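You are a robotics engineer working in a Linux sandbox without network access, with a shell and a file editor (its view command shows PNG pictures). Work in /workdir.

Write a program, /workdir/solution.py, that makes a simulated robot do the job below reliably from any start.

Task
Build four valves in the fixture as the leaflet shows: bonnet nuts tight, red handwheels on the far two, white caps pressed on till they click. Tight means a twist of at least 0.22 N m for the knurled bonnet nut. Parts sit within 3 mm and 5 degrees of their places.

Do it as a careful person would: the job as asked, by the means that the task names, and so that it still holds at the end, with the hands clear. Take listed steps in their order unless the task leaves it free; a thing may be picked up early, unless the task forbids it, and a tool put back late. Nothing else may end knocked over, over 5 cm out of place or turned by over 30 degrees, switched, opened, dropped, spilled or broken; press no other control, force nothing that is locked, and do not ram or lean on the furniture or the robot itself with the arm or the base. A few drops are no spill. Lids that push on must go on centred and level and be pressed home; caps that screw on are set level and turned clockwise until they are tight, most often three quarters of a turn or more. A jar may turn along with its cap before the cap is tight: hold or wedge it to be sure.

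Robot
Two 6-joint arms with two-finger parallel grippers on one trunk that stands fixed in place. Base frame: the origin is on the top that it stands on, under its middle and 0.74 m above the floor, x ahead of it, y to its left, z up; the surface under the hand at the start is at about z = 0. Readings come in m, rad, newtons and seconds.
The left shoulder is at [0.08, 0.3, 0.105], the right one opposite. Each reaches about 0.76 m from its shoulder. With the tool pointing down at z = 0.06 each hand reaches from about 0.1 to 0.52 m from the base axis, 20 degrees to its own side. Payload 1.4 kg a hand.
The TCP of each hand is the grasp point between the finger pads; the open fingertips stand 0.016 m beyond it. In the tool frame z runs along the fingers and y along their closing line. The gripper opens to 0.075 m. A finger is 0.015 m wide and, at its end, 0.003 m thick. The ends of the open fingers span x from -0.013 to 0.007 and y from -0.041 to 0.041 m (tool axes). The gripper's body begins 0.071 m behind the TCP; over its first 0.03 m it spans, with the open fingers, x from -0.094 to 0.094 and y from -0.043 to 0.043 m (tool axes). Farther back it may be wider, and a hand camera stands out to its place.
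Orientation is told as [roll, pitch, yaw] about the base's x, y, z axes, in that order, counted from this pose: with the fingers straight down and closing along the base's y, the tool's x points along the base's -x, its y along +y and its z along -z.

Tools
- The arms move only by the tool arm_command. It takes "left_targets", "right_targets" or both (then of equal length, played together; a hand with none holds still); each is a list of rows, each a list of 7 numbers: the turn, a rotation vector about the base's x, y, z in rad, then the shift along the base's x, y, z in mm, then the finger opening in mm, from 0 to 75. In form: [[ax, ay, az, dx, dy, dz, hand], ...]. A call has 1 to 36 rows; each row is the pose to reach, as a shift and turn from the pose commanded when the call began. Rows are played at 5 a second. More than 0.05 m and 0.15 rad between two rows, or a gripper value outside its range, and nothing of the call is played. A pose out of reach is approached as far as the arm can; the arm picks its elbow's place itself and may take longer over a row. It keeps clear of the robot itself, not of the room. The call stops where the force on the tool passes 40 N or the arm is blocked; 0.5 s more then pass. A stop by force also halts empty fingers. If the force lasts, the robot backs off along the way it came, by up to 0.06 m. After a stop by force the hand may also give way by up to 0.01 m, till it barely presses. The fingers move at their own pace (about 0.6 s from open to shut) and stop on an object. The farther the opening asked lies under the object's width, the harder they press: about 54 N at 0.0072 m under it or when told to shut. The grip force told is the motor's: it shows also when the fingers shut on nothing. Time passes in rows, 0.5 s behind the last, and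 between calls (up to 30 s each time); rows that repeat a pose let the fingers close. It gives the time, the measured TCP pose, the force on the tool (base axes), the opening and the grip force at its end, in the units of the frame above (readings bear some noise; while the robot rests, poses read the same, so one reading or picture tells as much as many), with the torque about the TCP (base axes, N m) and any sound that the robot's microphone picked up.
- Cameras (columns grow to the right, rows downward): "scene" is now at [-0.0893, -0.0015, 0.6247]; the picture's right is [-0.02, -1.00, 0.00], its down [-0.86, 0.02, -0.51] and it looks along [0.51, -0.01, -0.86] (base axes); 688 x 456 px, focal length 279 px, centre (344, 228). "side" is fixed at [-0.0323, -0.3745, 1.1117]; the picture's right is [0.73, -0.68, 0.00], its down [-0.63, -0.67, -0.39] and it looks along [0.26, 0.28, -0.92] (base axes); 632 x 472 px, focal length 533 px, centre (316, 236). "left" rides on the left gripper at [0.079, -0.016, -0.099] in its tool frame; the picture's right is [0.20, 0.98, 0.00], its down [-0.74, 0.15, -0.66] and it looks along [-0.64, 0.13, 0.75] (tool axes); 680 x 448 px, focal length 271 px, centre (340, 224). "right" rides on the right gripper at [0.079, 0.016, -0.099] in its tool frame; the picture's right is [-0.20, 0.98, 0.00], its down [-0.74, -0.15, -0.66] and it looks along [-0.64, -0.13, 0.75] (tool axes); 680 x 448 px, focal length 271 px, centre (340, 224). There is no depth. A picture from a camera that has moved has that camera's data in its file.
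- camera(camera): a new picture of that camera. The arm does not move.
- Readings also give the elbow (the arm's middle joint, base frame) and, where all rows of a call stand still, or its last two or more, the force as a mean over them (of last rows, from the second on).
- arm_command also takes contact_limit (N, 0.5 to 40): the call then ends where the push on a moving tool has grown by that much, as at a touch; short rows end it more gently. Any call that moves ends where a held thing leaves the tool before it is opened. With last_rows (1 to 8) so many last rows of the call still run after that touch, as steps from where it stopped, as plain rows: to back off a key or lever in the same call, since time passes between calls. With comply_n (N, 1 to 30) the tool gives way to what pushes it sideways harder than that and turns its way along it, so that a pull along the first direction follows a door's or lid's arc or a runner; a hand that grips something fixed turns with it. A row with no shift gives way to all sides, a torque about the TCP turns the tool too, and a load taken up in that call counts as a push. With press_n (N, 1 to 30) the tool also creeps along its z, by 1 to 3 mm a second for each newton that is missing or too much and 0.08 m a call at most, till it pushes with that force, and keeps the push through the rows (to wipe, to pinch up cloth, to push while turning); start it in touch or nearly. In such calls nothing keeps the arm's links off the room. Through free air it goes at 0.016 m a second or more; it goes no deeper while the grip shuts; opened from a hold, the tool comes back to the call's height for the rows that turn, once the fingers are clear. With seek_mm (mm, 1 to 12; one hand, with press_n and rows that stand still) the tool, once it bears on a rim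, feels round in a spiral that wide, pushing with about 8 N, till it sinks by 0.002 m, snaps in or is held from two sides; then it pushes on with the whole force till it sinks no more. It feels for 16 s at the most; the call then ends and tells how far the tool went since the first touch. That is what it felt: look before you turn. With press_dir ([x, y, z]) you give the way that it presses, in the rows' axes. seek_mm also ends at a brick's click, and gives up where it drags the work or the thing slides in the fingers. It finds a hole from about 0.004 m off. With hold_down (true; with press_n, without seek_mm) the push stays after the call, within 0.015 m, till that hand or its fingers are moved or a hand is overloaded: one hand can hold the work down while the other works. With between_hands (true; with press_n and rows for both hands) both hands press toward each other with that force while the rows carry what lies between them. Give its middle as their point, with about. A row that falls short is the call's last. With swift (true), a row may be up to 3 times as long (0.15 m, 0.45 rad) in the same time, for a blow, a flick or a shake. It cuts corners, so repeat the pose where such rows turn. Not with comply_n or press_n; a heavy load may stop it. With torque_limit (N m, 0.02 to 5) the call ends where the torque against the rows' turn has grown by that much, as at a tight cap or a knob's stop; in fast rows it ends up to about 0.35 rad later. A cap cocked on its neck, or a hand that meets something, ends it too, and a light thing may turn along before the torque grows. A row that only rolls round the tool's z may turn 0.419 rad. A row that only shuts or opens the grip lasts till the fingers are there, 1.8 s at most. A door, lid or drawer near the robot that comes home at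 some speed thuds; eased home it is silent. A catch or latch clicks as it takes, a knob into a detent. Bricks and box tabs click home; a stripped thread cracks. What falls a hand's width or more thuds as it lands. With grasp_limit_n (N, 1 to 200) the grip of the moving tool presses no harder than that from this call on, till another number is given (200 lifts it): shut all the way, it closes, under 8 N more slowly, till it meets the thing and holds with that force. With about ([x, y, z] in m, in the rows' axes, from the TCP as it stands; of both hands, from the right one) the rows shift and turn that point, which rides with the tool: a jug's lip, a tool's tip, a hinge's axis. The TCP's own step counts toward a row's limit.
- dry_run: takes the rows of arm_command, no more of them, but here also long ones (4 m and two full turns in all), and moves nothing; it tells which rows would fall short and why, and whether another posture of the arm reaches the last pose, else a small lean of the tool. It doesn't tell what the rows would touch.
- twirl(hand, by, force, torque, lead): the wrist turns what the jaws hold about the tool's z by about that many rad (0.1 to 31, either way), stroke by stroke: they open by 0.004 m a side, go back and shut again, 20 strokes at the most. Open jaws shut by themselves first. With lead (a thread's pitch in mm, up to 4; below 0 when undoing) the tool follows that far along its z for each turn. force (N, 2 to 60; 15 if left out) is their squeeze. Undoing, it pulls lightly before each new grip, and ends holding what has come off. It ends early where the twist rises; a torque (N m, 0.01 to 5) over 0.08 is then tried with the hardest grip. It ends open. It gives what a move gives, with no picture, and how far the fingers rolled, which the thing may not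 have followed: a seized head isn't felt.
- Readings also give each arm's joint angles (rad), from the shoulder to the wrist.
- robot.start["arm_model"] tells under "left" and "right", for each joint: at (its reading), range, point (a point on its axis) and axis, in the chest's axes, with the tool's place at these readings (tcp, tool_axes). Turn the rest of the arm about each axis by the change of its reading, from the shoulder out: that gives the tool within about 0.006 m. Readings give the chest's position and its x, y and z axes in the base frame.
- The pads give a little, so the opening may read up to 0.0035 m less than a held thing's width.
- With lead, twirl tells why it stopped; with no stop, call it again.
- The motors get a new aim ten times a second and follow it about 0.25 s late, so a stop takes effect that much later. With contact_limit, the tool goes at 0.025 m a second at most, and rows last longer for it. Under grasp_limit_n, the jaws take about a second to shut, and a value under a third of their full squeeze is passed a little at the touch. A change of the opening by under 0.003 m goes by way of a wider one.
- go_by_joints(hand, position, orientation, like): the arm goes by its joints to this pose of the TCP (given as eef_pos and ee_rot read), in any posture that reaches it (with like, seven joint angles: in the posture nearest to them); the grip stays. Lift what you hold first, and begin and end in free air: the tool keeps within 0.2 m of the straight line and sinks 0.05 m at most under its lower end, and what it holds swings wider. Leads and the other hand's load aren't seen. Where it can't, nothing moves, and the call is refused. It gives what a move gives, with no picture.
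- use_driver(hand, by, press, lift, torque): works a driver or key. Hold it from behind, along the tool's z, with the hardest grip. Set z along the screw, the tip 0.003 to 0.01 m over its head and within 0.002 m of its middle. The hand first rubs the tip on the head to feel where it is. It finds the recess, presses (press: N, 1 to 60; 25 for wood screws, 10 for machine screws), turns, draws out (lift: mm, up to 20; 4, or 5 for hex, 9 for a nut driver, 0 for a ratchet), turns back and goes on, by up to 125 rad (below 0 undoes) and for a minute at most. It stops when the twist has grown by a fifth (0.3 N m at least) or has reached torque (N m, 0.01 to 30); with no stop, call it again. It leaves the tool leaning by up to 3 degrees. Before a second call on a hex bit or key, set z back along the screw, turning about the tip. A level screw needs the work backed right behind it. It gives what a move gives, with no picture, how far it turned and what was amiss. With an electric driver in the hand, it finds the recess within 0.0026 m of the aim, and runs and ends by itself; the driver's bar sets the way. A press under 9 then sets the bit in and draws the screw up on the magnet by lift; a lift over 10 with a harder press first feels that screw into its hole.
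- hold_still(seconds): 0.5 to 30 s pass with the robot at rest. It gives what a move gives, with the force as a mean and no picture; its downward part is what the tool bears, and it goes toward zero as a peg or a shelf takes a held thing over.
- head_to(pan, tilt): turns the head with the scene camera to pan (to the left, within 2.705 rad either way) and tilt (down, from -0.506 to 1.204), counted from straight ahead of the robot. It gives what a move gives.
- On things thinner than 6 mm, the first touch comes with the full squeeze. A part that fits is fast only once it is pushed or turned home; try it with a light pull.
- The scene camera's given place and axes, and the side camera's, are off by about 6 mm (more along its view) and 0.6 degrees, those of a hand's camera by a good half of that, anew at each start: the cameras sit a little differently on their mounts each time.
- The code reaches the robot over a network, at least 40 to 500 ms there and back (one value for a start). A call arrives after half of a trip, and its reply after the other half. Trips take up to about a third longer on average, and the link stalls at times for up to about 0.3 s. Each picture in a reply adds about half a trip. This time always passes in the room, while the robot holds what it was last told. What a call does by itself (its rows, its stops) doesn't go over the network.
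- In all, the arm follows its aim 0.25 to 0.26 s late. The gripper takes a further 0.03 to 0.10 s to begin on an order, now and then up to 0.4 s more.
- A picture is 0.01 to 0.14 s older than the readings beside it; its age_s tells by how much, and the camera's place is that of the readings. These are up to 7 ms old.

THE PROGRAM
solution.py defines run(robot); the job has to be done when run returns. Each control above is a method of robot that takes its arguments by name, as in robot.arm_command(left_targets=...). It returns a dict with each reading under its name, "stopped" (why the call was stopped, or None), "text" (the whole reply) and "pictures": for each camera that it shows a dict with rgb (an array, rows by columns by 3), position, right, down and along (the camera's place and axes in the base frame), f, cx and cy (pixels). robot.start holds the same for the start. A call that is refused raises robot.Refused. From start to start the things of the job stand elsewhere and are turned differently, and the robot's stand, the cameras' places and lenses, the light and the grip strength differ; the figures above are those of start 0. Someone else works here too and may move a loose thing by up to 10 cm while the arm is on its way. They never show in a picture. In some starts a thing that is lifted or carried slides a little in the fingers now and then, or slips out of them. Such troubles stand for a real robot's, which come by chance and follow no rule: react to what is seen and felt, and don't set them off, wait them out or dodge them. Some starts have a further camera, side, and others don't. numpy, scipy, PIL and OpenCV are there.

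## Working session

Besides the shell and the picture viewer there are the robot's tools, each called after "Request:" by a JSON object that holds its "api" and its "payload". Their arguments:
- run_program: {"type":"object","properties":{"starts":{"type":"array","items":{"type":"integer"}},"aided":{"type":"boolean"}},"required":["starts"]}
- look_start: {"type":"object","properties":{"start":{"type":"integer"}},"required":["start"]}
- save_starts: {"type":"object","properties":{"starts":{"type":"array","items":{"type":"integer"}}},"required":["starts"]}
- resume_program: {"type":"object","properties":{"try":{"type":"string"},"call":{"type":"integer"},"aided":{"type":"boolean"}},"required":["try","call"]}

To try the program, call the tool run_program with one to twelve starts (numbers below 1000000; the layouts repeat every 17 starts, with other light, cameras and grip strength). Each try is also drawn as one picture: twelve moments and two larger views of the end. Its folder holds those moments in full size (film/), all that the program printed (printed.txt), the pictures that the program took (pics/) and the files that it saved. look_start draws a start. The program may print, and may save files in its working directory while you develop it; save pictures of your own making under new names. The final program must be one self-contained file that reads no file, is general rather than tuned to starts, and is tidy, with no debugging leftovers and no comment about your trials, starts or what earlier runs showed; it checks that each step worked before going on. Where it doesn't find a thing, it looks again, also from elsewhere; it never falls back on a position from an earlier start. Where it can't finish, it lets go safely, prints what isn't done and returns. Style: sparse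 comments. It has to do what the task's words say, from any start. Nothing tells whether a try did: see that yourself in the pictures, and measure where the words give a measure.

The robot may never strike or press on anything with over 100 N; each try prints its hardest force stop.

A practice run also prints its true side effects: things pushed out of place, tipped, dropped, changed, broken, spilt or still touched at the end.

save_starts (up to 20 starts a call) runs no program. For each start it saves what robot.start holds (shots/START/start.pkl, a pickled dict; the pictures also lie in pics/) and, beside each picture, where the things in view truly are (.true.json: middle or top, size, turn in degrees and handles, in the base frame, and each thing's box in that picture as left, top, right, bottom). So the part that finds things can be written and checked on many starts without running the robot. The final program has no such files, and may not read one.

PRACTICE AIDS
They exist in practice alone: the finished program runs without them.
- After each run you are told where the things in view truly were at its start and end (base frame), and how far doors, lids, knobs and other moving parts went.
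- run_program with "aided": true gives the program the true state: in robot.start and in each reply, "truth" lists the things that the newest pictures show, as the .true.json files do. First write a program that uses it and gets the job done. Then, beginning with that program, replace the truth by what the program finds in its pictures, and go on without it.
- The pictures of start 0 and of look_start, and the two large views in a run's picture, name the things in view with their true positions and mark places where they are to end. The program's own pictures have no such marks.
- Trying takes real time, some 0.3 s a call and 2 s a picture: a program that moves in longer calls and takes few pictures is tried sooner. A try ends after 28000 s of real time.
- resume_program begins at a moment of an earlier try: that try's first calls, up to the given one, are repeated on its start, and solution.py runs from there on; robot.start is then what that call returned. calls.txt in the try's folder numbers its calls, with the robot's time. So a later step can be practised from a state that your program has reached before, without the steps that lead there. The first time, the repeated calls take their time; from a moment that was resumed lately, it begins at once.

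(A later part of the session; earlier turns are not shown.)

```bash
cd /workdir; cat src/d_arm.py src/e_survey.py
```

```text
# ---------------------------------------------------------------- one arm

STIFFNESS = np.array([80, 80, 80, 10, 10, 10])
ERROR_MEAN = np.array([0, -0.015, 0] + [0] * 9)
ERROR_SPREAD = np.array([0.008, 0.01, 0.02, 0.015, 0.015, 0.008] + [0.01] * 3 + [0.06] * 3)


class Trouble(Exception):
    """A step went wrong and has to be tried afresh."""


class NoWay(Trouble):
    """The arm cannot get there, and has not moved."""


def sag(q):
    return np.sin(q @ np.array([[0, 0, 0], [1, 1, 0], [0, 1, 0], [0, 1, 0], [0, 0, 1], [0, 0, 0]])) @ \
        np.array([[0, 0.006, 0, 0, 0, 0], [0, 0, 0, -0.01, 0, 0], [0, 0, 0, 0, -0.008, 0]])


class Arm:
    """Poses are true ones, in the bench's frame. The arm's errors (base pose, joint zeros) are learnt from pictures
    of the fixture."""

    def __init__(self, robot, side):
        self.robot, self.side, self.outward = robot, side, 1 if side == "left" else -1
        self.bench = self.held = None
        self.clicked, self.barred = False, []
        self.read(robot.start)
        self.aim, self.opening = self.reading, min(self.width, 0.075)
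        self.mount = inv(self.reading) @ View(robot.start["pictures"][side]).T
        self.sightings, self.drift = [], np.eye(4)
        self.use_errors(ERROR_MEAN)
        self.rest = np.array([1.65 * self.outward, 0.2, -0.15, -0.15, 0, 0])

    def read(self, reply):
        self.reply = reply
        for sound in re.findall("snap|click|pop", str(reply.get("heard"))):
            self.clicked = sound != "pop"
        self.reading = pose(Rotation.from_euler("xyz", reply[self.side + "_ee_rot"]).as_matrix() @ DOWN, reply[self.side + "_eef_pos"])
        self.q, self.width = inverse(self.side, self.reading), reply[self.side + "_gripper_width"]

    def use_errors(self, errors):
        self.errors, self.base = errors, moved(np.eye(4), errors[:6], BASES[self.side] * [1, 1, 0] + [0.25, 0, 0])

    def true_poses(self, postures):
        postures = np.asarray(postures)
        T, joints = chain(self.side, postures + self.errors[6:] + sag(postures))
        return self.drift @ self.base @ T, apply(self.drift @ self.base, joints)

    @property
    def T(self):
        return self.true_poses([self.q])[0][0]

    def joint_places(self, q):
        return self.true_poses([q])[1][0]

    def foot(self):
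        return apply(self.base, BASES[self.side]) * [1, 1, 0]

    def load_hulls(self):
        return [apply(self.T, hull) for hull in self.held.hulls()] if self.held else []

    def posture(self, T):
        q = inverse(self.side, inv(self.drift @ self.base) @ np.asarray(T)) - self.errors[6:]
        return q - sag(q - sag(q))

    def learn(self, camera):
        self.sightings.append((self.q, camera @ inv(self.mount)))
        postures, seen = (np.array(column) for column in zip(*self.sightings))

        def misfit(errors):
            self.use_errors(errors)
            T = self.true_poses(postures)[0]
            return np.r_[turn_of(T[:, :3, :3] @ seen[:, :3, :3].transpose(0, 2, 1)).ravel() / 0.004,
                         (T - seen)[:, :3, 3].ravel() / 0.001, (errors - ERROR_MEAN) / ERROR_SPREAD]

        self.drift = np.eye(4)
        self.use_errors(least_squares(misfit, self.errors, x_scale=ERROR_SPREAD, loss="soft_l1", f_scale=2, max_nfev=20).x)

    # ---- seeing

    def look(self):
        view = View(self.robot.camera(camera=self.side)["pictures"][self.side])
        view.T = self.mount
        view.free = view.without(hand_hulls(self.width), 2)
        view.T = self.T @ self.mount
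        return view

    def fit_mount(self):
        """Finds where the camera sits on the hand from the outline of the open fingers."""
        view = View(self.robot.camera(camera=self.side)["pictures"][self.side])
        view.T = np.eye(4)
        rows = open_finger_edges(self.width)
        shifts = grid(1, 0.2, np.diag([0.005, 0.005, 0.014]))
        start, _ = best_shift(view, lambda eye: rows, inv(self.mount), shifts, view.free)
        T, share, _ = fit_edges(view, lambda eye: rows, inv(self.mount), [0.004] * 3 + [0.002, 0.002, 0.005], view.free,
                                start, np.zeros(3))
        return share, inv(T)

    def sight_fixture(self, view, rough=False):
        """The camera's true pose as the fixture's blocks show it, or None."""
        hulls = [hull for thing in self.bench.mounted() + self.bench.loose for hull in thing.hulls()]
        free = view.without(hulls + self.load_hulls())
        tries = [(np.zeros(3), 0.008)] * (not rough) + [(np.zeros(3), 0.04)] + [(0.06 * s * d, 0.04) for d in np.eye(3) for s in (1, -1)]
        best = (None, 0.5, 0)
        for lean, reach in tries:
            guess = moved(self.bench.fixture, np.r_[lean, 0, 0, 0], view.T[:3, 3])
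            start, _ = best_shift(view, block_edges, guess, grid(reach, 0.002), free)
            fit = fit_edges(view, block_edges, self.bench.fixture, np.repeat([0.1, 0.03] if rough else [0.01, 0.003], 3), free,
                            start, self.T[:3, 3], (10, 8, 6) * rough + (4, 3, 2, 1.5, 1.5))
            if fit[1] > best[1] and fit[2] > 35:
                best = fit
            if best[1] > 0.68:
                break
        return None if best[0] is None else self.bench.fixture @ inv(best[0]) @ view.T

    def look_at_fixture(self):
        """A picture whose pose, like the arm's from now on, is set right by the fixture if it shows."""
        view = self.look()
        camera = self.sight_fixture(view)
        dbg("sight", None if camera is None else (apply(camera @ inv(view.T), self.T[:3, 3]) - self.T[:3, 3]) * 1000)  # DEV
        if camera is not None:
            self.drift, view.T = camera @ inv(view.T) @ self.drift, camera
        return view

    # ---- moving

    def rows(self, path):
        turns, shifts = turn_of(path[:, :3, :3] @ self.aim[:3, :3].T), path[:, :3, 3] - self.aim[:3, 3]
        return np.c_[turns, shifts * 1000, np.full(len(path), self.opening * 1000)]

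    def rehearse(self, postures):
        """How many of the postures the robot would get through, as it keeps clear of itself."""
        rows = self.rows(chain(self.side, postures)[0])
        for last, row in zip(rows, rows[1:]):
            axis = unit(row[:3])
            row[:3] += 2 * np.pi * axis * np.round((last - row)[:3] @ axis / (2 * np.pi))
        short = re.search(r"short: row (\d+)", self.robot.dry_run(**{self.side + "_targets": rows.tolist()})["text"])
        return int(short[1]) - 1 if short else len(rows)

    def play(self, postures, opening=None, **options):
        """Sends one row per posture; tells whether all of them ran."""
        self.opening = self.opening if opening is None else min(opening, 0.075)
        path, last = [], self.aim
        for T in chain(self.side, np.asarray(postures))[0]:
            steps = max(np.linalg.norm(T[:3, 3] - last[:3, 3]) / 0.048, np.linalg.norm(turn_of(T[:3, :3] @ last[:3, :3].T)) / 0.145)
            path += between(last, T, int(steps) + 1)
            last = T
        for k in range(0, len(path), 36):
            rows = self.rows(np.array(path[k:k + 36])).tolist()
            self.read(self.robot.arm_command(**{self.side + "_targets": rows}, **options))
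            stopped = self.reply["stopped"] or "out of reach" in self.reply["text"]
            self.aim = self.reading if stopped else path[k:k + 36][-1]
            if self.held and (self.width < 0.002 or "left the tool" in str(stopped)):
                kind, self.held = self.held.kind, None
                raise Trouble(f"the {kind} slipped out of the fingers")
            if stopped:
                return False
        return True

    def aimed(self):
        return self.true_poses([inverse(self.side, self.aim)])[0][0]

    def follow(self, path, opening=None, **options):
        postures = self.posture(path)
        if slack(postures).min() < -0.01:
            raise Trouble("the way is out of reach")
        return self.play(postures, opening, **options)

    def line(self, T, step=0.01, opening=None, **options):
        start = self.aimed()
        return self.follow(between(start, T, int(np.linalg.norm(T[:3, 3] - start[:3, 3]) / step) + 1), opening, **options)

    def grip(self, opening, **options):
        return self.play([inverse(self.side, self.aim)], opening, **options)

    def settle(self, T, tolerance, point=(0, 0, 0), tries=6):
        """Nudges the command until a point of the tool is where the pose has it, for the joints stick and give."""
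        for k in range(tries):
            miss = apply(T, point) - apply(self.T, point)
            if np.linalg.norm(miss * [1, 1, 0.6]) < tolerance:
                return True
            self.follow([pose(p=miss * 0.85) @ self.aimed()])
        return False

    def room(self, postures, width, ignore=()):
        """For each posture the hand's distance from things and from the table, and the arm's from the rest of the robot."""
        T, joints = self.true_poses(postures)
        balls = hand_balls(width, self.mount[:, 3])
        if self.held and not ignore:
            balls = np.vstack([np.pad(apply(self.held.T, self.held.shape.points[::5]), ((0, 0), (0, 1))), balls])
        points, radii = np.einsum("nij,bj->nbi", T[:, :3, :3], balls[:, :3]) + T[:, None, :3, 3], balls[:, 3]
        nearest = self.bench.distance(points, ignore) - radii
        column, upper_arm = arm_rods(joints[:, None])[:2]
        rods = [rod for arm in self.bench.arms if arm is not self for rod in arm_rods(arm.joint_places(arm.rest))]
        rods += [self.bench.post(), column]
        for a, b, radius in rods + [upper_arm]:
            nearest = np.minimum(nearest, 3 * (rod_distance(points, a, b) - radius - radii))
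        limb = np.hstack([points[:, :-2], np.linspace(joints[:, 2], joints[:, 3], 5, axis=1)])
        apart = [(rod_distance(limb, a, b) - radius - np.r_[radii[:-2], [0.06] * 5]).min(1) for a, b, radius in rods]
        return nearest.min(1), (points[..., 2] - radii).min(1), np.min(apart, 0)

    def raised(self, q, height, leeway=0.12):
        """A posture near q with the hand at that height: the tool leans, and draws in, as far as needed."""
        T = self.true_poses([q])[0][0]
        if T[2, 3] >= height:
            return q
        outward, across = rot_z(q[0]).T[:2]
        tries = np.array(sorted(itertools.product(np.arange(0, 0.7, 0.03), np.arange(0, leeway + 0.001, 0.015)),
                                key=lambda t: t[0] + 14 * t[1]))
        postures = self.posture(poses(turn(-tries[:, :1] * across) @ T[:3, :3], [*T[:2, 3], height] - tries[:, 1:] * outward))
        good = slack(postures) > 0.015
        return postures[good.argmax()] if good.any() else q

    def ways(self, start, goal):
        for height in (0.09, 0.12, 0.15, 0.18, 0.21)[bool(self.held):]:
            a, b = self.raised(start, height), self.raised(goal, height)
            yield [start, a, b, goal]
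        for shoulder in (0.1, 0.45):
            c, d = (np.array([q[0], shoulder, -0.15 - shoulder, -0.1, 0, q[5]]) for q in (a, b))
            yield from ([start, a, (c + d) / 2, b, goal], [start, a, c, d, b, goal], [start, a, c * 0.7, d * 0.7, b, goal])
        low = [self.raised(q, 0.09) for q in (start, goal)]
        for k, change in enumerate(np.random.default_rng(0).normal(0, [0.3, 0.2, 0.2, 0.1, 0.1, 0.7], (60, 2, 6))):
            yield [start, low[0], *np.clip([a, b] + change * (1 + k % 3) / 2, LOW + 0.05, HIGH - 0.05), low[1], goal]

    def clear_ways(self, goal, width):
        """Ways over and around things to a posture, in fine steps: those with room to spare, then the narrow ones."""
        narrow = []
        for way in self.ways(inverse(self.side, self.aim), goal):
            fine = np.vstack([np.linspace(p, q, 2 + int(np.abs(p - q).max() / 0.03)) for p, q in zip(way, way[1:])])
            room = (np.transpose(self.room(fine, width)) * [1, 1, 0.6]).min(1)
            T = chain(self.side, fine)[0]
            ends = [room[k] + 0.25 * np.linalg.norm(T[:, :3, 3] - T[k, :3, 3], axis=1) - 0.004 for k in (0, -1)]
            spare = (room - np.minimum(np.minimum(*ends), 0.018)).min()
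            if spare >= 0:
                yield fine
            elif room.min() > min(room[0] - 0.002, room[-1] - 0.002, 0.005):
                narrow.append((spare, fine))
        yield from (fine for _, fine in sorted(narrow, key=lambda way: -way[0]))

    def paced(self, fine):
        T = chain(self.side, fine)[0]
        shifts = np.linalg.norm(np.diff(T[:, :3, 3], axis=0), axis=1)
        turns = np.linalg.norm(turn_of(T[1:, :3, :3] @ T[:-1, :3, :3].transpose(0, 2, 1)), axis=1)
        rows = np.r_[0, np.cumsum(np.max([shifts / 0.04, turns / 0.14, np.abs(np.diff(fine, axis=0)).max(1) / 0.2], 0) + 1e-9)]
        ticks = np.r_[np.arange(0.5, rows[-1] - 0.6, 1), max(rows[-1] - 0.3, 0), rows[-1]]
        return np.transpose([np.interp(ticks, rows, angles) for angles in fine.T])

    def travel(self, goal, opening=None, then=None):
        """Goes to a posture, provided that the arm can also go on from there to the next one."""
        onward = np.linspace(goal, goal if then is None else then, 4)
        for fine in itertools.islice(self.clear_ways(goal, max(self.width, opening or 0)), 10):
            way = self.paced(fine)
            trial = np.vstack([way[::1 + len(way) // 32], onward])
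            count = self.rehearse(trial) if self.room(trial, self.width)[2].min() < 0.085 else len(trial)
            if count == len(trial):
                if not self.play(way, opening):
                    raise Trouble("the arm was stopped on its way")
                return
            if count >= len(trial) - 6:
                break
        self.barred.append(onward[-1])
        raise NoWay("no clear way")

    def hover(self, tool, height, opening=None, leeway=0.12):
        """Goes to a height over a tool pose."""
        low = self.posture(tool)
        if slack(low) < 0:
            raise NoWay("the place is out of reach")
        self.travel(self.raised(low, height, leeway), opening, low)

    def rise(self, height):
        goal = self.true_poses([self.raised(self.posture(self.aimed()), self.T[2, 3] + height)])[0][0]
        if not (self.line(goal, 0.012) or self.line(goal, 0.006)):
            raise Trouble("the hand is caught")

    def yielding(self, force, point):
        """How far the joints give under a force at a point of the tool."""
        T = self.true_poses(self.q + np.eye(7, 6) * 1e-5)[0]
        places = T[:, :3, :3] @ point + T[:, :3, 3]
        return (places[:6] - places[6]) @ force / 1e-5 / STIFFNESS

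    def parked(self):
        return np.abs(self.q - self.rest).max() < 0.1

    def park(self):
        if not self.parked():
            self.travel(self.rest)


# ---------------------------------------------------------------- first look round


def blocks_in_view(arm, T):
    """For tool poses, how many of the fixture's blocks the hand's camera sees beside the fingers."""
    cameras = T @ arm.mount
    local = np.einsum("nji,nbj->nbi", cameras[:, :3, :3], apply(arm.bench.fixture, BLOCKS.mean(1)) - cameras[:, None, :3, 3])
    u, v = np.abs(local[..., 0] / local[..., 2]), local[..., 1] / local[..., 2]
    return ((local[..., 2] > 0) & (u < 1.15) & (v > -0.76) & (v < np.minimum(u - 0.35, 0.3))).sum(1)


def lookout(bearing, reach=0.0, roll=0.0):
    """A posture with the hand high over the bench."""
    return np.array([bearing, reach - 0.2, 0.32 - 1.3 * reach, -0.2, 0, roll])


def head_view(robot, pan, tilt):
    robot.head_to(pan=float(pan), tilt=tilt)
    return View(robot.camera(camera="scene")["pictures"]["scene"])


def open_bench(robot, arms):
    """Swings both arms aside, high over the parts, and finds the fixture and the leaflet with the head's camera."""
    for arm in arms:
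        up, high, aside = arm.raised(arm.q, 0.15), lookout(arm.q[0]), lookout(arm.rest[0] / 2)
        arm.play(np.vstack([np.linspace(arm.q, up, 3)[1:], np.linspace(up, high, 7)[1:]]), 0.075)
        fits = [arm.fit_mount()]
        for q in (aside, arm.rest):
            arm.play(np.linspace(arm.q, q, 8)[1:])
            if max(fit[0] for fit in fits) < 0.85:
                fits.append(arm.fit_mount())
        arm.mount = max(fits, key=lambda fit: fit[0])[1]
    for pan in (0, 0.6, -0.6):
        view = head_view(robot, pan, 0.95)
        fixture, score = find_pattern(view, np.log(view.soft.min(2) + 15), BLOCKS, 5)
        if score > 0.5:
            break
    else:
        raise Trouble("the fixture is not in sight")
    view = head_view(robot, np.arctan2(fixture[1, 3], fixture[0, 3] + 0.3), 0.85)
    start, _ = best_shift(view, block_edges, fixture, grid(0.012, 0.002), view.free)
    bench = Bench(fit_edges(view, block_edges, start, [1e-5, 1e-5, 0.03, 0.01, 0.01, 1e-6], view.free, reaches=(1.5, 1.5))[0])
    bench.arms = arms
    for arm in arms:
        arm.bench = bench
    bench.note_leaflet(view)
    bench.note_rack(view)
    bench.note(view)
    return bench


def look_round(robot, bench):
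    for pan in (-0.6, 0.6, 0):
        bench.note(head_view(robot, pan, 1.15))


def visit(arm, q, opening=None):
    """Goes to a posture for a look, if there is room; tells whether it did."""
    if np.min(arm.room([q], arm.width)) > 0.025:
        with contextlib.suppress(NoWay):
            arm.travel(q, opening)
            return True
    return False


def calibrate(arm):
    """Shows the fixture to the hand's camera in postures that differ as much as may be, and learns the arm's errors."""
    low, high = [-2, -0.3, -0.9, -0.5, -0.3, -1.7], [2, 0.8, 0.5, -0.1, 0.3, 1.7]
    postures = np.random.default_rng(1).uniform(low, high, (6000, 6))
    T = arm.true_poses(postures)[0]
    distance = gap((T @ arm.mount)[:, :3, 3], arm.bench.fixture[:3, 3])
    good = (T[:, 2, 3] > 0.125) & (T[:, 2, 3] < 0.21) & (T[:, 2, 2] < -0.9) & (T[:, 0, 3] > 0.12)
    good &= blocks_in_view(arm, T) >= 11
    postures = postures[good][np.argsort(distance[good])[:150]]
    postures = postures[np.min(arm.room(postures, 0.075), 0) > 0.045]
    chosen = [postures[0]]
    while len(chosen) < 10:
        apart = np.linalg.norm((postures[:, None] - np.array(chosen)) * [2, 1, 1, 2, 2, 1], axis=2).min(1)
        chosen.append(postures[apart.argmax()])
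    for q in sorted(chosen[:6], key=lambda q: -arm.outward * (q[0] + q[5])) + chosen[6:]:
        if len(arm.sightings) == 6:
            break
        camera = arm.sight_fixture(arm.look(), rough=True) if visit(arm, q, 0.01) else None
        if camera is not None:
            arm.learn(camera)
    if len(arm.sightings) < 3:
        raise Trouble(f"the {arm.side} hand's camera does not find the fixture")


def sweep(arm, reach=0.0, roll=1.3):
    """Looks over one arm's side of the bench with its hand's camera."""
    for bearing in np.linspace(-1.25, 1.7, 7):
        if visit(arm, lookout(arm.outward * bearing, reach, -arm.outward * roll), 0.01):
            arm.bench.note(arm.look())
    arm.park()


def look_near(arm, place):
    """Looks at a place from high up and from two sides."""
    base = BASES[arm.side]
    bearing = np.clip(heading(place - base) * arm.outward, -1.25, 2) * arm.outward
    for roll in (1.3, -1.3):
        if visit(arm, lookout(bearing, np.clip(4 * (gap(place, base) - 0.28), 0, 0.8), roll)):
            arm.bench.note(arm.look())
```

```bash
cd /workdir; cat src/f_plan.py src/h_main.py
```

```text
# ---------------------------------------------------------------- choosing grasps and moves

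PAD, FINGERTIP = np.array([-0.002, 0, 0.008]), np.array([0, 0, 0.016])
YAWS = turn(np.radians(np.arange(0, 360, 15))[:, None] * UP)
LEANS = turn(np.radians(np.arange(-42, 61, 6))[:, None] * [0, -1, 0])
SEATS = {"body": 0.0266, "spindle": 0.0433, "nut": 0.063, "red wheel": 0.0832, "blue wheel": 0.0832, "cap": 0.096}
ENTRIES = {"body": 0.013, "spindle": 0.0215, "nut": 0.010, "red wheel": 0.024, "blue wheel": 0.024, "cap": 0.011}
TIP = SEATS["spindle"] + SHAPES["spindle"].top


def seat_of(bench, kind, nest):
    return bench.fixture @ pose(p=[*NESTS[nest], SEATS[kind]])


def span(thing):
    return thing.shape.width + 0.018


def grip_point(thing):
    if abs(thing.T[2, 2]) > 0.9 and thing.shape.top < 0.02:
        return thing.middle + UP * (thing.shape.grip - thing.shape.top / 2)
    point = apply(thing.T, UP * (thing.shape.grip - 0.005 * (not thing.upright)))
    return np.r_[point[:2], max(point[2], 0.013)]


def hold_costs(arm, tools, width, rise, ignore):
    """What speaks against each tool pose; infinite where it, or the way up from it, is blocked or out of reach."""
    low, high = arm.posture(tools), arm.posture(lifted(tools, rise))
    reach, costs = np.minimum(slack(low), slack(high)), np.full(len(tools), np.inf)
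    good = (reach > 0.025) & (np.abs(tools[:, 2, 1]) < 0.3)
    for q in arm.barred:
        good &= np.abs((low - q) * [2, 2, 2, 1, 1, 0.5]).max(1) > 0.15
    if good.any():
        room, height, apart = np.minimum(arm.room(low[good], width, ignore), arm.room(high[good], width, ignore))
        cost = ((tools[good, 2, 0] + 0.19) / 0.25) ** 2 + low[good, 5] ** 2 / 8 + 0.04 / reach[good]
        cost += 0.015 / np.maximum(room, 1e-4) + (np.maximum(0.065 - apart, 0) / 0.01) ** 2
        costs[good] = np.where((room > 0.002) & (height > 0) & (apart > 0.01), cost, np.inf)
    return costs


def grasps(arm, thing):
    """Ways to take a loose part, cheapest first: costs, and tool poses in the part's frame."""
    flat = abs(thing.T[2, 2]) > 0.9
    yaws = rot_z(heading(thing.T[:, 0 if flat else 2])) @ (YAWS if flat else YAWS[::12])
    R = (yaws[:, None] @ LEANS @ DOWN).reshape(-1, 3, 3)
    tools = poses(R, grip_point(thing) - R @ PAD)
    costs = hold_costs(arm, tools, span(thing), 0.012, [thing]) + 0.1 * (1 - R[:, :, 1] @ arm.T[:3, 1])
    costs += (R[:, :, 1] @ thing.T[:3, 2] / 0.1) ** 2
    order = np.argsort(costs)[:np.isfinite(costs).sum()]
    if thing.kind != "body":
        order = order[np.sort(np.unique(np.round(thing.T[:3, 2] @ R[order], 1), axis=0, return_index=True)[1])]
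    return costs[order], inv(thing.T) @ tools[order]


def best_move(arm, thing, holds, target, nest=None):
    """The cheapest of the holds that brings the part to the target: cost, hold, and the part's final pose."""
    costs, grips = holds
    if not len(costs):
        return np.inf, None, None
    ends = target @ poses(YAWS[:1] if thing.kind == "body" else YAWS, (0, 0, 0))
    tools = (ends @ grips[:, None]).reshape(-1, 4, 4)
    if nest is None:
        total = hold_costs(arm, tools, span(thing), 0.012, [thing])
    else:
        total = 2 * hold_costs(arm, tools, span(thing) - 0.006, ENTRIES[thing.kind] + 0.005, [thing] + arm.bench.built[nest])
        total[np.abs(tools[:, 2, 0] + 0.2) > 0.27] = np.inf
    total += np.repeat(costs, len(ends))
    k = total.argmin()
    return total[k], grips[k // len(ends)], ends[k % len(ends)]


def resting_places(arm, thing, nest):
    """Free poses on the table, with their costs, from which the arm nearest to the nest takes a part on easily."""
    bench, goal = arm.bench, seat_of(arm.bench, thing.kind, nest)
    taker = min(BASES.values(), key=lambda base: gap(base, goal[:3, 3]))
    spots = grid(0.3, 0.02) + [0.3, 0, 0.01]
    spots = spots[np.abs(spots[:, 0] - 0.3) < 0.19]
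    room = bench.distance(spots, [thing]) - thing.shape.radius
    costs = sum(((gap(spots, base) - 0.3) / 0.12) ** 2 for base in (taker, BASES[arm.side])) + 0.08 / np.maximum(room, 1e-4)
    costs[(room < 0.015) | (gap(spots, taker) > 0.46)] = np.inf
    for _ in range(5):
        spot, cost = spots[costs.argmin()], costs.min()
        costs[gap(spots, spot) < 0.05] = np.inf
        easiest = heading(spot - taker) - heading(goal[:3, 3] - taker) + heading(goal[:, 0])
        turns = [(abs(yaw), rot_z(easiest + yaw)) for yaw in (np.arange(-3, 4) * 0.8 if thing.kind == "body" else [0])]
        if not thing.upright:
            side = rot_y(np.pi / 2) if thing.T[2, 2] < -0.9 else rot_z(-heading(thing.T[:, 2])) @ thing.T[:3, :3]
            turns += [(30, rot_z(heading(spot - taker) + yaw) @ side) for yaw in (1.9, -1.9)]
        if np.isfinite(cost):
            yield from ((cost + extra, thing.shape.resting(R, spot)) for extra, R in turns)


def plan_with(arm, thing, holds, nests):
    """Moves (cost, hold, final pose, nest): into each nest that the arm can serve, else to a better place on the table."""
    moves = [(*best_move(arm, thing, holds, seat_of(arm.bench, thing.kind, nest), nest), nest) for nest in nests]
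    return sorted((move for move in moves if np.isfinite(move[0])), key=lambda move: move[0]) or relay(arm, thing, holds, nests[0])


def relay(arm, thing, holds, nest):
    moves = []
    for extra, target in resting_places(arm, thing, nest) if len(holds[0]) else ():
        cost, grip, end = best_move(arm, thing, holds, target)
        if np.isfinite(cost):
            moves.append((20 + cost + extra + 10 * gap(BASES[arm.side], arm.bench.fixture[:3, 3]), grip, end, None))
    return sorted(moves, key=lambda move: move[0])[:1]


def best_push(arm, thing):
    """A push with shut fingers that gets a part out of a cramped place: cost, first and last tool pose."""
    R = (YAWS[::2, None, None] @ LEANS[1::3, None] @ turn(np.outer([-0.28, 0, 0.28], [1, 0, 0])) @ DOWN).reshape(-1, 3, 3)
    centre, pushes = apply(thing.T, UP * min(thing.shape.grip, 0.02)) * [1, 1, 0] + 0.007 * UP, [(np.inf, None, None)]
    for way in YAWS[::2, :, 0]:
        track = centre + np.outer([0.02, 0.04, 0.06], way)
        if arm.bench.distance(track, [thing]).min() > thing.shape.radius:
            back = ((apply(thing.T, thing.shape.points) - centre) @ way).min() - 0.014
            ends = [poses(R, centre + way * (back + length) - R @ FINGERTIP) for length in (0, 0.07)]
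            costs = sum(hold_costs(arm, tools, 0.0, 0.03, [thing]) for tools in ends)
            costs += ((gap([*BASES.values(), POST[0]], track[-1]).min() - 0.3) / 0.025) ** 2
            pushes.append((costs.min(), *(tools[costs.argmin()] for tools in ends)))
    return min(pushes, key=lambda push: push[0])


def choose(bench, kind, nests):
    """The arm and the part to go for next: one that goes straight into few nests comes first."""
    things = [thing for thing in bench.loose if thing.kind == kind and thing.failures < 6]
    things.sort(key=lambda thing: thing.failures / 4 - thing.merit)
    options = []
    for thing in things[:len(nests) + 2]:
        plans = [(plan_with(arm, thing, grasps(arm, thing), nests), arm) for arm in bench.arms]
        served = {move[3] for moves, _ in plans for move in moves} - {None}
        doubt = 15 * thing.failures + 40 * (things.index(thing) >= len(nests))
        options += [(moves[0][0] + 3 * len(served) + doubt + arm.parked(), arm, thing) for moves, arm in plans if moves]
    options = options or [(best_push(arm, thing)[0], arm, thing) for thing in things[:len(nests)] for arm in bench.arms]
    return min([(np.inf, None, None)] + options, key=lambda option: option[0])[1:]


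# ---------------------------------------------------------------- the job

STEPS = [(0, "body", range(4)), (1, "spindle", range(4)), (2, "nut", range(4)), (3, "red wheel", (0, 1)),
         (3, "blue wheel", (2, 3)), (4, "cap", range(4))]
NEST_NAMES = ["far left", "far right", "near left", "near right"]


def seated(arm, nest, height=None):
    """Draws the hand back and looks whether the top part of a nest sits in its place."""
    thing = arm.bench.built[nest][-1]
    for rise in (0.05, 0.015, 0.015):
        arm.rise(rise)
        thing.T, thing.merit = fit_mounted(arm, arm.look_at_fixture(), thing.kind, nest, (0.0007, 0.003), height)
        if thing.merit > 0.4 and abs(thing.T[2, 3] - (height or SEATS[thing.kind])) < 0.003:
            return True
    return False


def mount(arm, end, nest):
    arm.clicked = False
    insert(arm, end, nest)
    if arm.held.kind == "cap":
        press_home(arm)
    thing = release(arm)
    thing.T, thing.fast = seat_of(arm.bench, thing.kind, nest), thing.kind != "nut"
    arm.bench.built[nest].append(thing)
    if not seated(arm, nest):
        arm.bench.loose.append(arm.bench.built[nest].pop())
        raise Trouble(f"the {thing.kind} does not sit right")
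    thing.failures = 0


def fetch(arm, thing, nests):
    """Takes a loose part into a nest, or a stage nearer to one."""
    def plan():
        moves = plan_with(arm, thing, grasps(arm, thing), nests)
        return (tool_on(thing, moves[0][1]), *moves[0][2:]) if moves else (None,)

    if plan()[0] is None:
        dbg("PUSH")  # DEV
        thing.failures += 0.7
        return push_free(arm, thing)
    tool, end, nest = approach(arm, thing, plan)
    dbg("plan", nest, end[:3, 3] * 1000, "lean", -tool[2, 0], "tilt", tilt_of(end))  # DEV
    pick(arm, thing, tool)
    if nest is None:
        thing.failures += 0.7
        return set_down(arm, end)
    return mount(arm, end, nest)


def fasten(arm, nut, nests):
    screw_down(arm, nests[0])
    if not seated(arm, nests[0], TIGHT_NUT):
        nut.fast = False
        raise Trouble("the nut has not gone down")


def recover(arm):
    """Lifts the hand clear after a trouble, puts down what it holds and looks at the place again."""
    for _ in range(8):
        try:
            place = arm.T[:3, 3]
            arm.play([arm.q], None if arm.held else arm.width + 0.012 * (arm.opening < 0.005))
            with contextlib.suppress(Trouble):
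                arm.rise(max(0.135 - place[2], 0.01) if place[2] > 0.06 else 0.05)
            if not arm.held:
                return look_near(arm, place)
            moves = relay(arm, Thing(arm.held.kind, arm.T @ arm.held.T), (np.zeros(1), inv(arm.held.T)[None]), 0)
            return set_down(arm, moves[0][2] if moves else arm.held.origin)
        except Trouble as trouble:
            dbg("TROUBLE in recover", trouble)  # DEV
            print(f"{arm.side} arm: {trouble}")
    raise Trouble(f"the {arm.side} arm cannot free itself")


def search(bench, attempt):
    """Looks for parts with the head, then with each hand, from other places at each attempt."""
    for arm in bench.arms:
        arm.park()
    if attempt % 3 == 0:
        look_round(bench.arms[0].robot, bench)
    else:
        for arm in bench.arms:
            sweep(arm, *{1: (0.0, -1.3), 2: (0.6, 1.3), 4: (0.6, -1.3), 5: (0.3, 0.0)}[attempt])


def do_step(bench, level, kind, nests):
    searches = 0
    for arm in bench.arms:
        arm.barred.clear()
    for _ in range(40):
        checkpoint(bench)  # DEV
        for arm in bench.arms:
            arm.drift = np.eye(4)
        todo = [nest for nest in nests if not all(thing.fast for thing in bench.built[nest])]
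        if todo:
            arm = max(bench.arms, key=lambda arm: len(stroke_turns(arm, todo[0])) - 5 * arm.parked())
            work, thing = fasten, bench.built[todo[0]][-1]
        else:
            todo = [nest for nest in nests if len(bench.built[nest]) <= level]
            if not todo:
                return
            work, (arm, thing) = fetch, choose(bench, kind, todo)
        if (thing.failures if thing else searches) >= 6:
            break
        try:
            dbg(work.__name__.upper(), *((arm.side, kind, thing.middle * 1000) if thing else ("SEARCH", kind, [t.middle.round(3) for t in bench.loose if t.kind == kind])))  # DEV
            if thing:
                take_turn(arm)
                work(arm, thing, todo)
            else:
                searches += 1
                search(bench, searches - 1)
        except Trouble as trouble:
            dbg("TROUBLE", trouble)  # DEV
            print(f"{trouble}; trying again")
            if thing:
                thing.failures += 1
            for arm in bench.arms:
                if not arm.parked():
                    recover(arm)
    raise Trouble(f"not every {kind} could be found and fitted")


def report(bench):
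    for level, kind, nests in STEPS:
        missing = [NEST_NAMES[nest] for nest in nests if not bench or sum(thing.fast for thing in bench.built[nest]) <= level]
        print(f"{kind}: " + ("NOT DONE at " + ", ".join(missing) if missing else "done"))


def run(robot):
    arms, bench = [Arm(robot, side) for side in BASES], None
    try:
        bench = open_bench(robot, arms)
        look_round(robot, bench)
        for arm in arms:
            calibrate(arm)
            sweep(arm)
        for step in STEPS:
            do_step(bench, *step)
    except (Trouble, robot.Refused) as trouble:
        dbg("GIVING UP", trouble)  # DEV
        print(f"giving up: {trouble}")
    for arm in arms if bench else ():
        with contextlib.suppress(Trouble, robot.Refused):
            if arm.held:
                recover(arm)
            arm.park()
    report(bench)
```

```bash
cd /workdir; cat src/g_job.py
```

```text
# ---------------------------------------------------------------- handling parts

HOVER, PITCH, TIGHT_NUT, TWIST = 0.095, 0.0015, 0.0567, 0.4


def take_turn(arm):
    for other in arm.bench.arms:
        if other is not arm:
            other.park()


def tool_on(thing, grip):
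    R = thing.T[:3, :3] @ grip[:3, :3]
    return pose(R, grip_point(thing) - R @ PAD)


def confirm(arm, thing):
    """Looks whether a loose part is still there, and notes where exactly."""
    kind, place, view = thing.kind, thing.middle, arm.look()
    seen = arm.bench.note(view, place)
    if thing not in seen and thing in arm.bench.loose:
        T, share = sharpen(view, thing.shape, thing.T, view.free, 0.005)
        if share > 0.6:
            thing.T, seen = T, [thing]
    dbg("hover", kind, thing in seen, thing.kind, place * 1000, (thing.middle - place) * 1000, thing.merit, tilt_of(thing.T))  # DEV
    snap(view, seen, "hover")  # DEV
    return thing in seen and thing.kind == kind


def approach(arm, thing, plan):
    """Brings the hand over a loose part until its camera confirms it. The plan gives a tool pose and what else was
    chosen; its latest result is handed on."""
    looks = 0
    for _ in range(25):
        tool, *rest = plan()
        if tool is None:
            break
        before = arm.T
        with contextlib.suppress(NoWay):
            arm.hover(tool, max(HOVER, thing.middle[2] + 0.05), span(thing))
            if looks > 2 or (looks and gap(arm.T[:3, 3], before[:3, 3]) < 0.025):
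                return tool, *rest
            looks += 1
            if not confirm(arm, thing):
                thing.merit, thing.failures = thing.merit - 0.3, thing.failures + 1
                raise Trouble("the part is not where it was seen")
    raise NoWay(f"no way to get at the {thing.kind}")


def push_free(arm, thing):
    first, last = approach(arm, thing, lambda: best_push(arm, thing)[1:])
    arm.grip(0.002)
    arm.line(lifted(first, 0.008))
    arm.settle(first, 0.002, FINGERTIP, 3)
    arm.line(pose(p=(last - first)[:3, 3]) @ arm.aimed(), 0.005)
    thing.T, thing.merit = pose(p=0.8 * (last - first)[:3, 3]) @ thing.T, 0.0
    arm.rise(0.07)
    look_near(arm, thing.middle)


def pick(arm, thing, tool):
    R = tool[:3, :3]
    arm.line(lifted(tool, 0.012), 0.015)
    view = arm.look()
    T, share = sharpen(view, thing.shape, thing.T, view.free)
    dbg("close look", (T - thing.T)[:3, 3] * 1000, T[2, 3] * 1000, share)  # DEV
    snap(view, [Thing(thing.kind, T)], "close")  # DEV
    if share < 0.35:
        raise Trouble(f"the {thing.kind} is not between the fingers")
    thing.T, turned_over = T, T[:3, 2] @ thing.T[:3, 2] < 0
    if turned_over:
        raise Trouble(f"the {thing.kind} lies the other way round")
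    tool = pose(R, grip_point(thing) - R @ PAD)
    arm.line(pose(p=tool[:3, 3] - arm.T[:3, 3]) @ arm.aimed())
    arm.settle(tool, 0.0015, PAD, 3)
    arm.grip(0)
    dbg("grip", arm.width * 1000, (arm.T - tool)[:3, 3] * 1000, arm.q)  # DEV
    if not -0.0055 < arm.width - thing.shape.width < 0.003:
        raise Trouble(f"the fingers did not close on the {thing.kind}")
    view = arm.look()
    across, axis, point = arm.T[:3, 1], thing.T[:3, 2], grip_point(thing)
    centred = moved(thing.T, np.r_[np.cross(across, axis) * (across @ axis), -across * apply(inv(arm.T), point)[1]], point)
    T, share = sharpen(view, thing.shape, centred, view.free, 0.0015, 0.0007)
    T = T if share > 0.4 and T[:3, 2] @ centred[:3, 2] > 0 else centred
    dbg("held", (T - centred)[:3, 3] * 1000, T[2, 3] * 1000, tilt_of(T), share)  # DEV
    snap(view, [Thing(thing.kind, T)], "held")  # DEV
    arm.bench.loose.remove(thing)
    thing.origin, thing.T, arm.held = T, inv(arm.T) @ T, thing
    arm.rise(0.03)


def check_hold(arm, view):
    """Follows the held part if it has slid in the fingers. A cap shows too little of itself to tell a swing."""
    thing, T, axes = arm.held, arm.T @ arm.held.T, arm.T[:3, :3]
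    firm = refit(view, thing.shape, T, [0.005, 0.01, 0.01, 0.0005, 0.0004, 0.0005], view.free, axes)
    swings, spread = ((0,), 0.01) if thing.kind == "cap" else ((0, -0.12, 0.12, -0.25, 0.25), 0.06)
    slid = max((refit(view, thing.shape, moved(T, np.r_[swing * axes[:, 1], 0, 0, 0], apply(arm.T, PAD)),
                      [0.01, spread, 0.03, 0.002, 0.0004, 0.004], view.free, axes) for swing in swings), key=lambda fit: fit[1])
    T, share, _ = slid if slid[1] > max(0.55, firm[1] + 0.2) else firm
    dbg("hold", firm[1], slid[1], "SLID" * (T is slid[0]), (inv(arm.T) @ T - thing.T)[:3, 3] * 1000, turn_of((inv(arm.T) @ T @ inv(thing.T))[:3, :3]))  # DEV
    snap(view, [Thing(thing.kind, T)] + arm.bench.mounted(), "hold")  # DEV
    thing.T = inv(arm.T) @ T
    return share


def holding(arm, end):
    """The tool pose that gives the held part this pose."""
    return end @ inv(arm.held.T)


def release(arm):
    thing, arm.held = arm.held, None
    thing.T = arm.T @ thing.T
    arm.play([arm.q], thing.shape.width + 0.012)
    return thing


def set_down(arm, end):
    thing = arm.held
    arm.hover(holding(arm, end), HOVER)
    view, middle = arm.look(), apply(end, thing.shape.middle)
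    check_hold(arm, view)
    arm.bench.note(view, middle)
    if arm.bench.distance(middle[None])[0] < thing.shape.radius + 0.005:
        raise NoWay("the place is taken")
    tool = holding(arm, end)
    arm.line(lifted(tool, 0.006), 0.012)
    sink(arm, tool[2, 3] - 0.006, 0.005)
    arm.bench.loose.append(release(arm))
    thing.T, thing.eye = thing.shape.resting(end[:3, :3], thing.middle), thing.middle + UP
    arm.rise(0.045)


def sink(arm, level, push):
    """Lowers the tool to a level, or until it stands still with the command leading it by the push."""
    lag = np.clip(arm.T[2, 3] - arm.aimed()[2, 3], -0.012, 0.002)
    for _ in range(12):
        height = arm.T[2, 3]
        arm.line(lifted(arm.aimed(), height - lag - push - arm.aimed()[2, 3]), 0.004)
        dbg("sink", (arm.T[2, 3] - level) * 1000, (arm.T - arm.aimed())[:3, 3] * 1000, arm.reply[arm.side + "_ft_force"])  # DEV
        if not level < arm.T[2, 3] < height - 0.0012:
            return


def fit_mounted(arm, view, kind, nest, play, height=None):
    """The pose of a part in a nest, with the share of its edges that fit; play is its spread sideways and up."""
    seat = lifted(seat_of(arm.bench, kind, nest), (height or SEATS[kind]) - SEATS[kind])
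    before = [thing for stack in arm.bench.built for thing in stack
              if gap(thing.middle, view.T[:3, 3]) < gap(seat[:3, 3], view.T[:3, 3]) - 0.02]
    hulls = [hull for thing in before for hull in thing.hulls()]
    free = view.without(hulls + arm.load_hulls(), 2)

    def edges(eye):
        rows = SHAPES[kind].edges(eye)
        for thing in arm.bench.built[nest]:
            if thing.kind != kind:
                T = inv(thing.T) @ seat
                rows = rows[~thing.shape.hides(apply(T, rows[:, :3]), apply(T, eye))]
        return rows

    spread = np.array([0.005, 0.005, 0.02, play[0], play[0], play[1]])
    start, _ = best_shift(view, edges, seat, grid(1.5, 0.5, np.diag(spread[3:])), free)
    T, share, count = fit_edges(view, edges, seat, spread, free, start, reaches=(3, 2, 1.5, 1.5))
    dbg("mounted", kind, nest, (T - seat)[:3, 3] * 1000, tilt_of(T), share, count)  # DEV
    snap(view, [Thing(kind, T)], "mounted")  # DEV
    return T, share * min(1, count / 20)


def align(arm, tool, foot, tolerance):
    """Nudges the held part's foot to where the tool pose has it; the height matters less."""
    for _ in range(4):
        miss = apply(tool, foot) - apply(arm.T, foot)
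        if np.linalg.norm(miss * [1, 1, 0.2]) < tolerance:
            return
        arm.follow([pose(p=0.85 * miss) @ arm.aimed()])


def insert(arm, end, nest):
    """Lowers the held part into or onto its seat. Where it meets a rim instead, it tries the likeliest place left."""
    thing, entry = arm.held, ENTRIES[arm.held.kind]
    over = max(entry, TIP - SEATS["nut"] if thing.kind == "nut" else 0)
    arm.hover(holding(arm, end), holding(arm, end)[2, 3] + over + 0.014, leeway=0)
    view = arm.look_at_fixture()
    if check_hold(arm, view) < 0.25:
        raise Trouble(f"the {thing.kind} has turned in the fingers")
    for below in arm.bench.built[nest][1::2] or arm.bench.built[nest]:
        guide, share = fit_mounted(arm, view, below.kind, nest, (0.001, 0.0002))
        if share > 0.45:
            end = pose(end[:3, :3], [*apply(guide, UP * below.shape.grip)[:2], end[2, 3]])
            break
    if over > entry:
        high = arm.true_poses([arm.raised(arm.posture(holding(arm, end)), holding(arm, end)[2, 3] + over - 0.008, 0)])[0][0]
        arm.line(high)
        align(arm, high, thing.T[:3, 3], 0.0015)
    tool, foot = holding(arm, end), thing.T[:3, 3]
    arm.line(pose(p=(arm.aimed() - arm.T)[:3, 3] * [1, 1, 0]) @ lifted(tool, entry + 0.004), 0.006)
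    offsets = grid(0.005, 0.00025)
    chance = (1 + (gap(offsets, (0, 0)) / 0.0015) ** 2) ** -2
    for k in range(20):
        aim = offsets[cv2.GaussianBlur(chance.reshape(41, 41), (0, 0), 2).argmax()]
        align(arm, pose(p=aim) @ lifted(tool, entry + 0.003), foot, 0.0007)
        dbg("aligned", k, aim * 1000, (apply(arm.T, foot) - end[:3, 3]) * 1000)  # DEV
        above = arm.aimed()
        sink(arm, tool[2, 3] - 0.008, 0.008)
        place = apply(arm.T, foot) - end[:3, 3]
        dbg("sunk", place * 1000)  # DEV
        if place[2] < (0.008 if thing.kind == "body" else 0.005):
            return
        chance *= 1 - 0.9 * np.exp(-(gap(offsets, place) / 0.001) ** 4)
        arm.line(lifted(above, 0.001), 0.005)
    raise Trouble(f"the {thing.kind} does not go into its seat")


def press_home(arm):
    """Pushes the held cap straight down, harder each time, until it clicks."""
    foot, start = arm.held.T[:3, 3], inverse(arm.side, arm.aim)
    place = apply(arm.T, foot)
    for force in (3, 6, 10, 14, 18):
        if not arm.clicked and gap(apply(arm.T, foot), place) < 0.003:
            arm.play([start + arm.yielding(-UP * force * share, foot) for share in (0.8, 1)])
            dbg("press", force, (apply(arm.T, foot) - place) * 1000, arm.clicked)  # DEV
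    if not arm.clicked:
        raise Trouble("the cap does not click")


def stroke_turns(arm, nest):
    """Tool orientations of the longest clockwise stroke about a nest's axis."""
    centre, best = seat_of(arm.bench, "nut", nest)[:3, 3] + UP * 0.006, []
    yaws = turn((heading(centre - BASES[arm.side]) - np.arange(-16, 17) * 0.14)[:, None] * UP)
    for lean in (0.1, 0.05, 0.15, 0, 0.2, 0.25, 0.3, 0.35, 0.4, 0.45, 0.5):
        R = yaws @ rot_y(-lean) @ DOWN
        good = np.isfinite(hold_costs(arm, poses(R, centre - R @ PAD), 0.05, 0.008, arm.bench.built[nest]))
        for run in np.split(np.arange(len(R)), np.flatnonzero(~good)):
            best = R[run[1:]] if len(run) - 1 > 1.1 * len(best) else best
    return best


def twist(arm):
    return arm.reply[arm.side + "_torque"][2]


def regrip(arm, stroke, index, lags):
    """Swings the open fingers round a nut to one pose of the stroke and shuts them there."""
    here = (stroke[:, :3, 1] @ arm.T[:3, 1]).argmax()
    way = np.linspace(here, index, abs(here - index) + 1).astype(int)
    arm.follow(pose(p=-np.mean(lags, 0)) @ stroke[way], 0.05)
    lags.append((arm.T - arm.aimed())[:3, 3])
    arm.settle(stroke[index], 0.0013, PAD, 2)
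    arm.grip(0)
    if abs(arm.width - SHAPES["nut"].width) > 0.004:
        raise Trouble("the fingers did not close on the nut")


def tighten(arm, centre, idle):
    """Turns the gripped nut on slowly; tells whether the twist, less that of free turning, reached its mark."""
    start = lifted(arm.aimed(), -0.008)
    for angle in np.arange(1, 11) * 0.05:
        arm.follow([moved(start, np.r_[0, 0, -angle, 0, 0, 0], centre)] * 2)
        dbg("tighten", angle, twist(arm), idle, (apply(arm.T, PAD) - centre) * 1000, arm.q[5])  # DEV
        if twist(arm) - idle > TWIST:
            return True
    return False


def screw_down(arm, nest):
    """Turns a nut stroke by stroke until the twist rises, then takes a fresh grip and tightens it."""
    nut, R = arm.bench.built[nest][-1], stroke_turns(arm, nest)
    if len(R) < 6:
        raise Trouble("no room to turn the nut")
    centre, middle = nut.T[:3, 3] + UP * 0.0095, len(R) // 2 - 2
    start = pose(R[middle], centre - R[middle] @ PAD)
    arm.hover(start, TIP + 0.02, 0.05, 0)
    arm.look_at_fixture()
    arm.line(start)
    lags, idle, turned, free = [(arm.T - arm.aimed())[:3, 3]], [], 0.0, True
    if nut.failures:
        # It may have started cocked: back it off first.
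        stroke = poses(R, centre - R @ PAD)
        regrip(arm, stroke, len(R) - 1, lags)
        arm.follow(pose(p=-np.mean(lags, 0)) @ stroke[::-1])
        arm.play([arm.q], 0.05)
    while not nut.fast:
        if turned > 60:
            raise Trouble("the nut does not get tight")
        stroke = poses(R, centre - R @ PAD)
        regrip(arm, stroke, 0 if free else middle, lags)
        start = arm.T
        if free:
            free = arm.follow(pose(p=-np.mean(lags, 0) - UP * 0.005) @ stroke, torque_limit=0.15)
            idle += [twist(arm)] * free
        else:
            nut.fast, free = tighten(arm, centre, np.median(idle or [0.2])), True
        angle = (heading(start[:, 1]) - heading(arm.T[:, 1]) + 0.5) % (2 * np.pi) - 0.5
        nut.T[2, 3] = max(TIGHT_NUT, nut.T[2, 3] - angle * PITCH / 2 / np.pi)
        turned, centre = turned + max(angle, 1), nut.T[:3, 3] + UP * 0.0095
        dbg("stroke", len(R), turned, free, arm.width * 1000, (apply(arm.T, PAD) - centre) * 1000, twist(arm))  # DEV
        arm.play([arm.q], 0.05)
```

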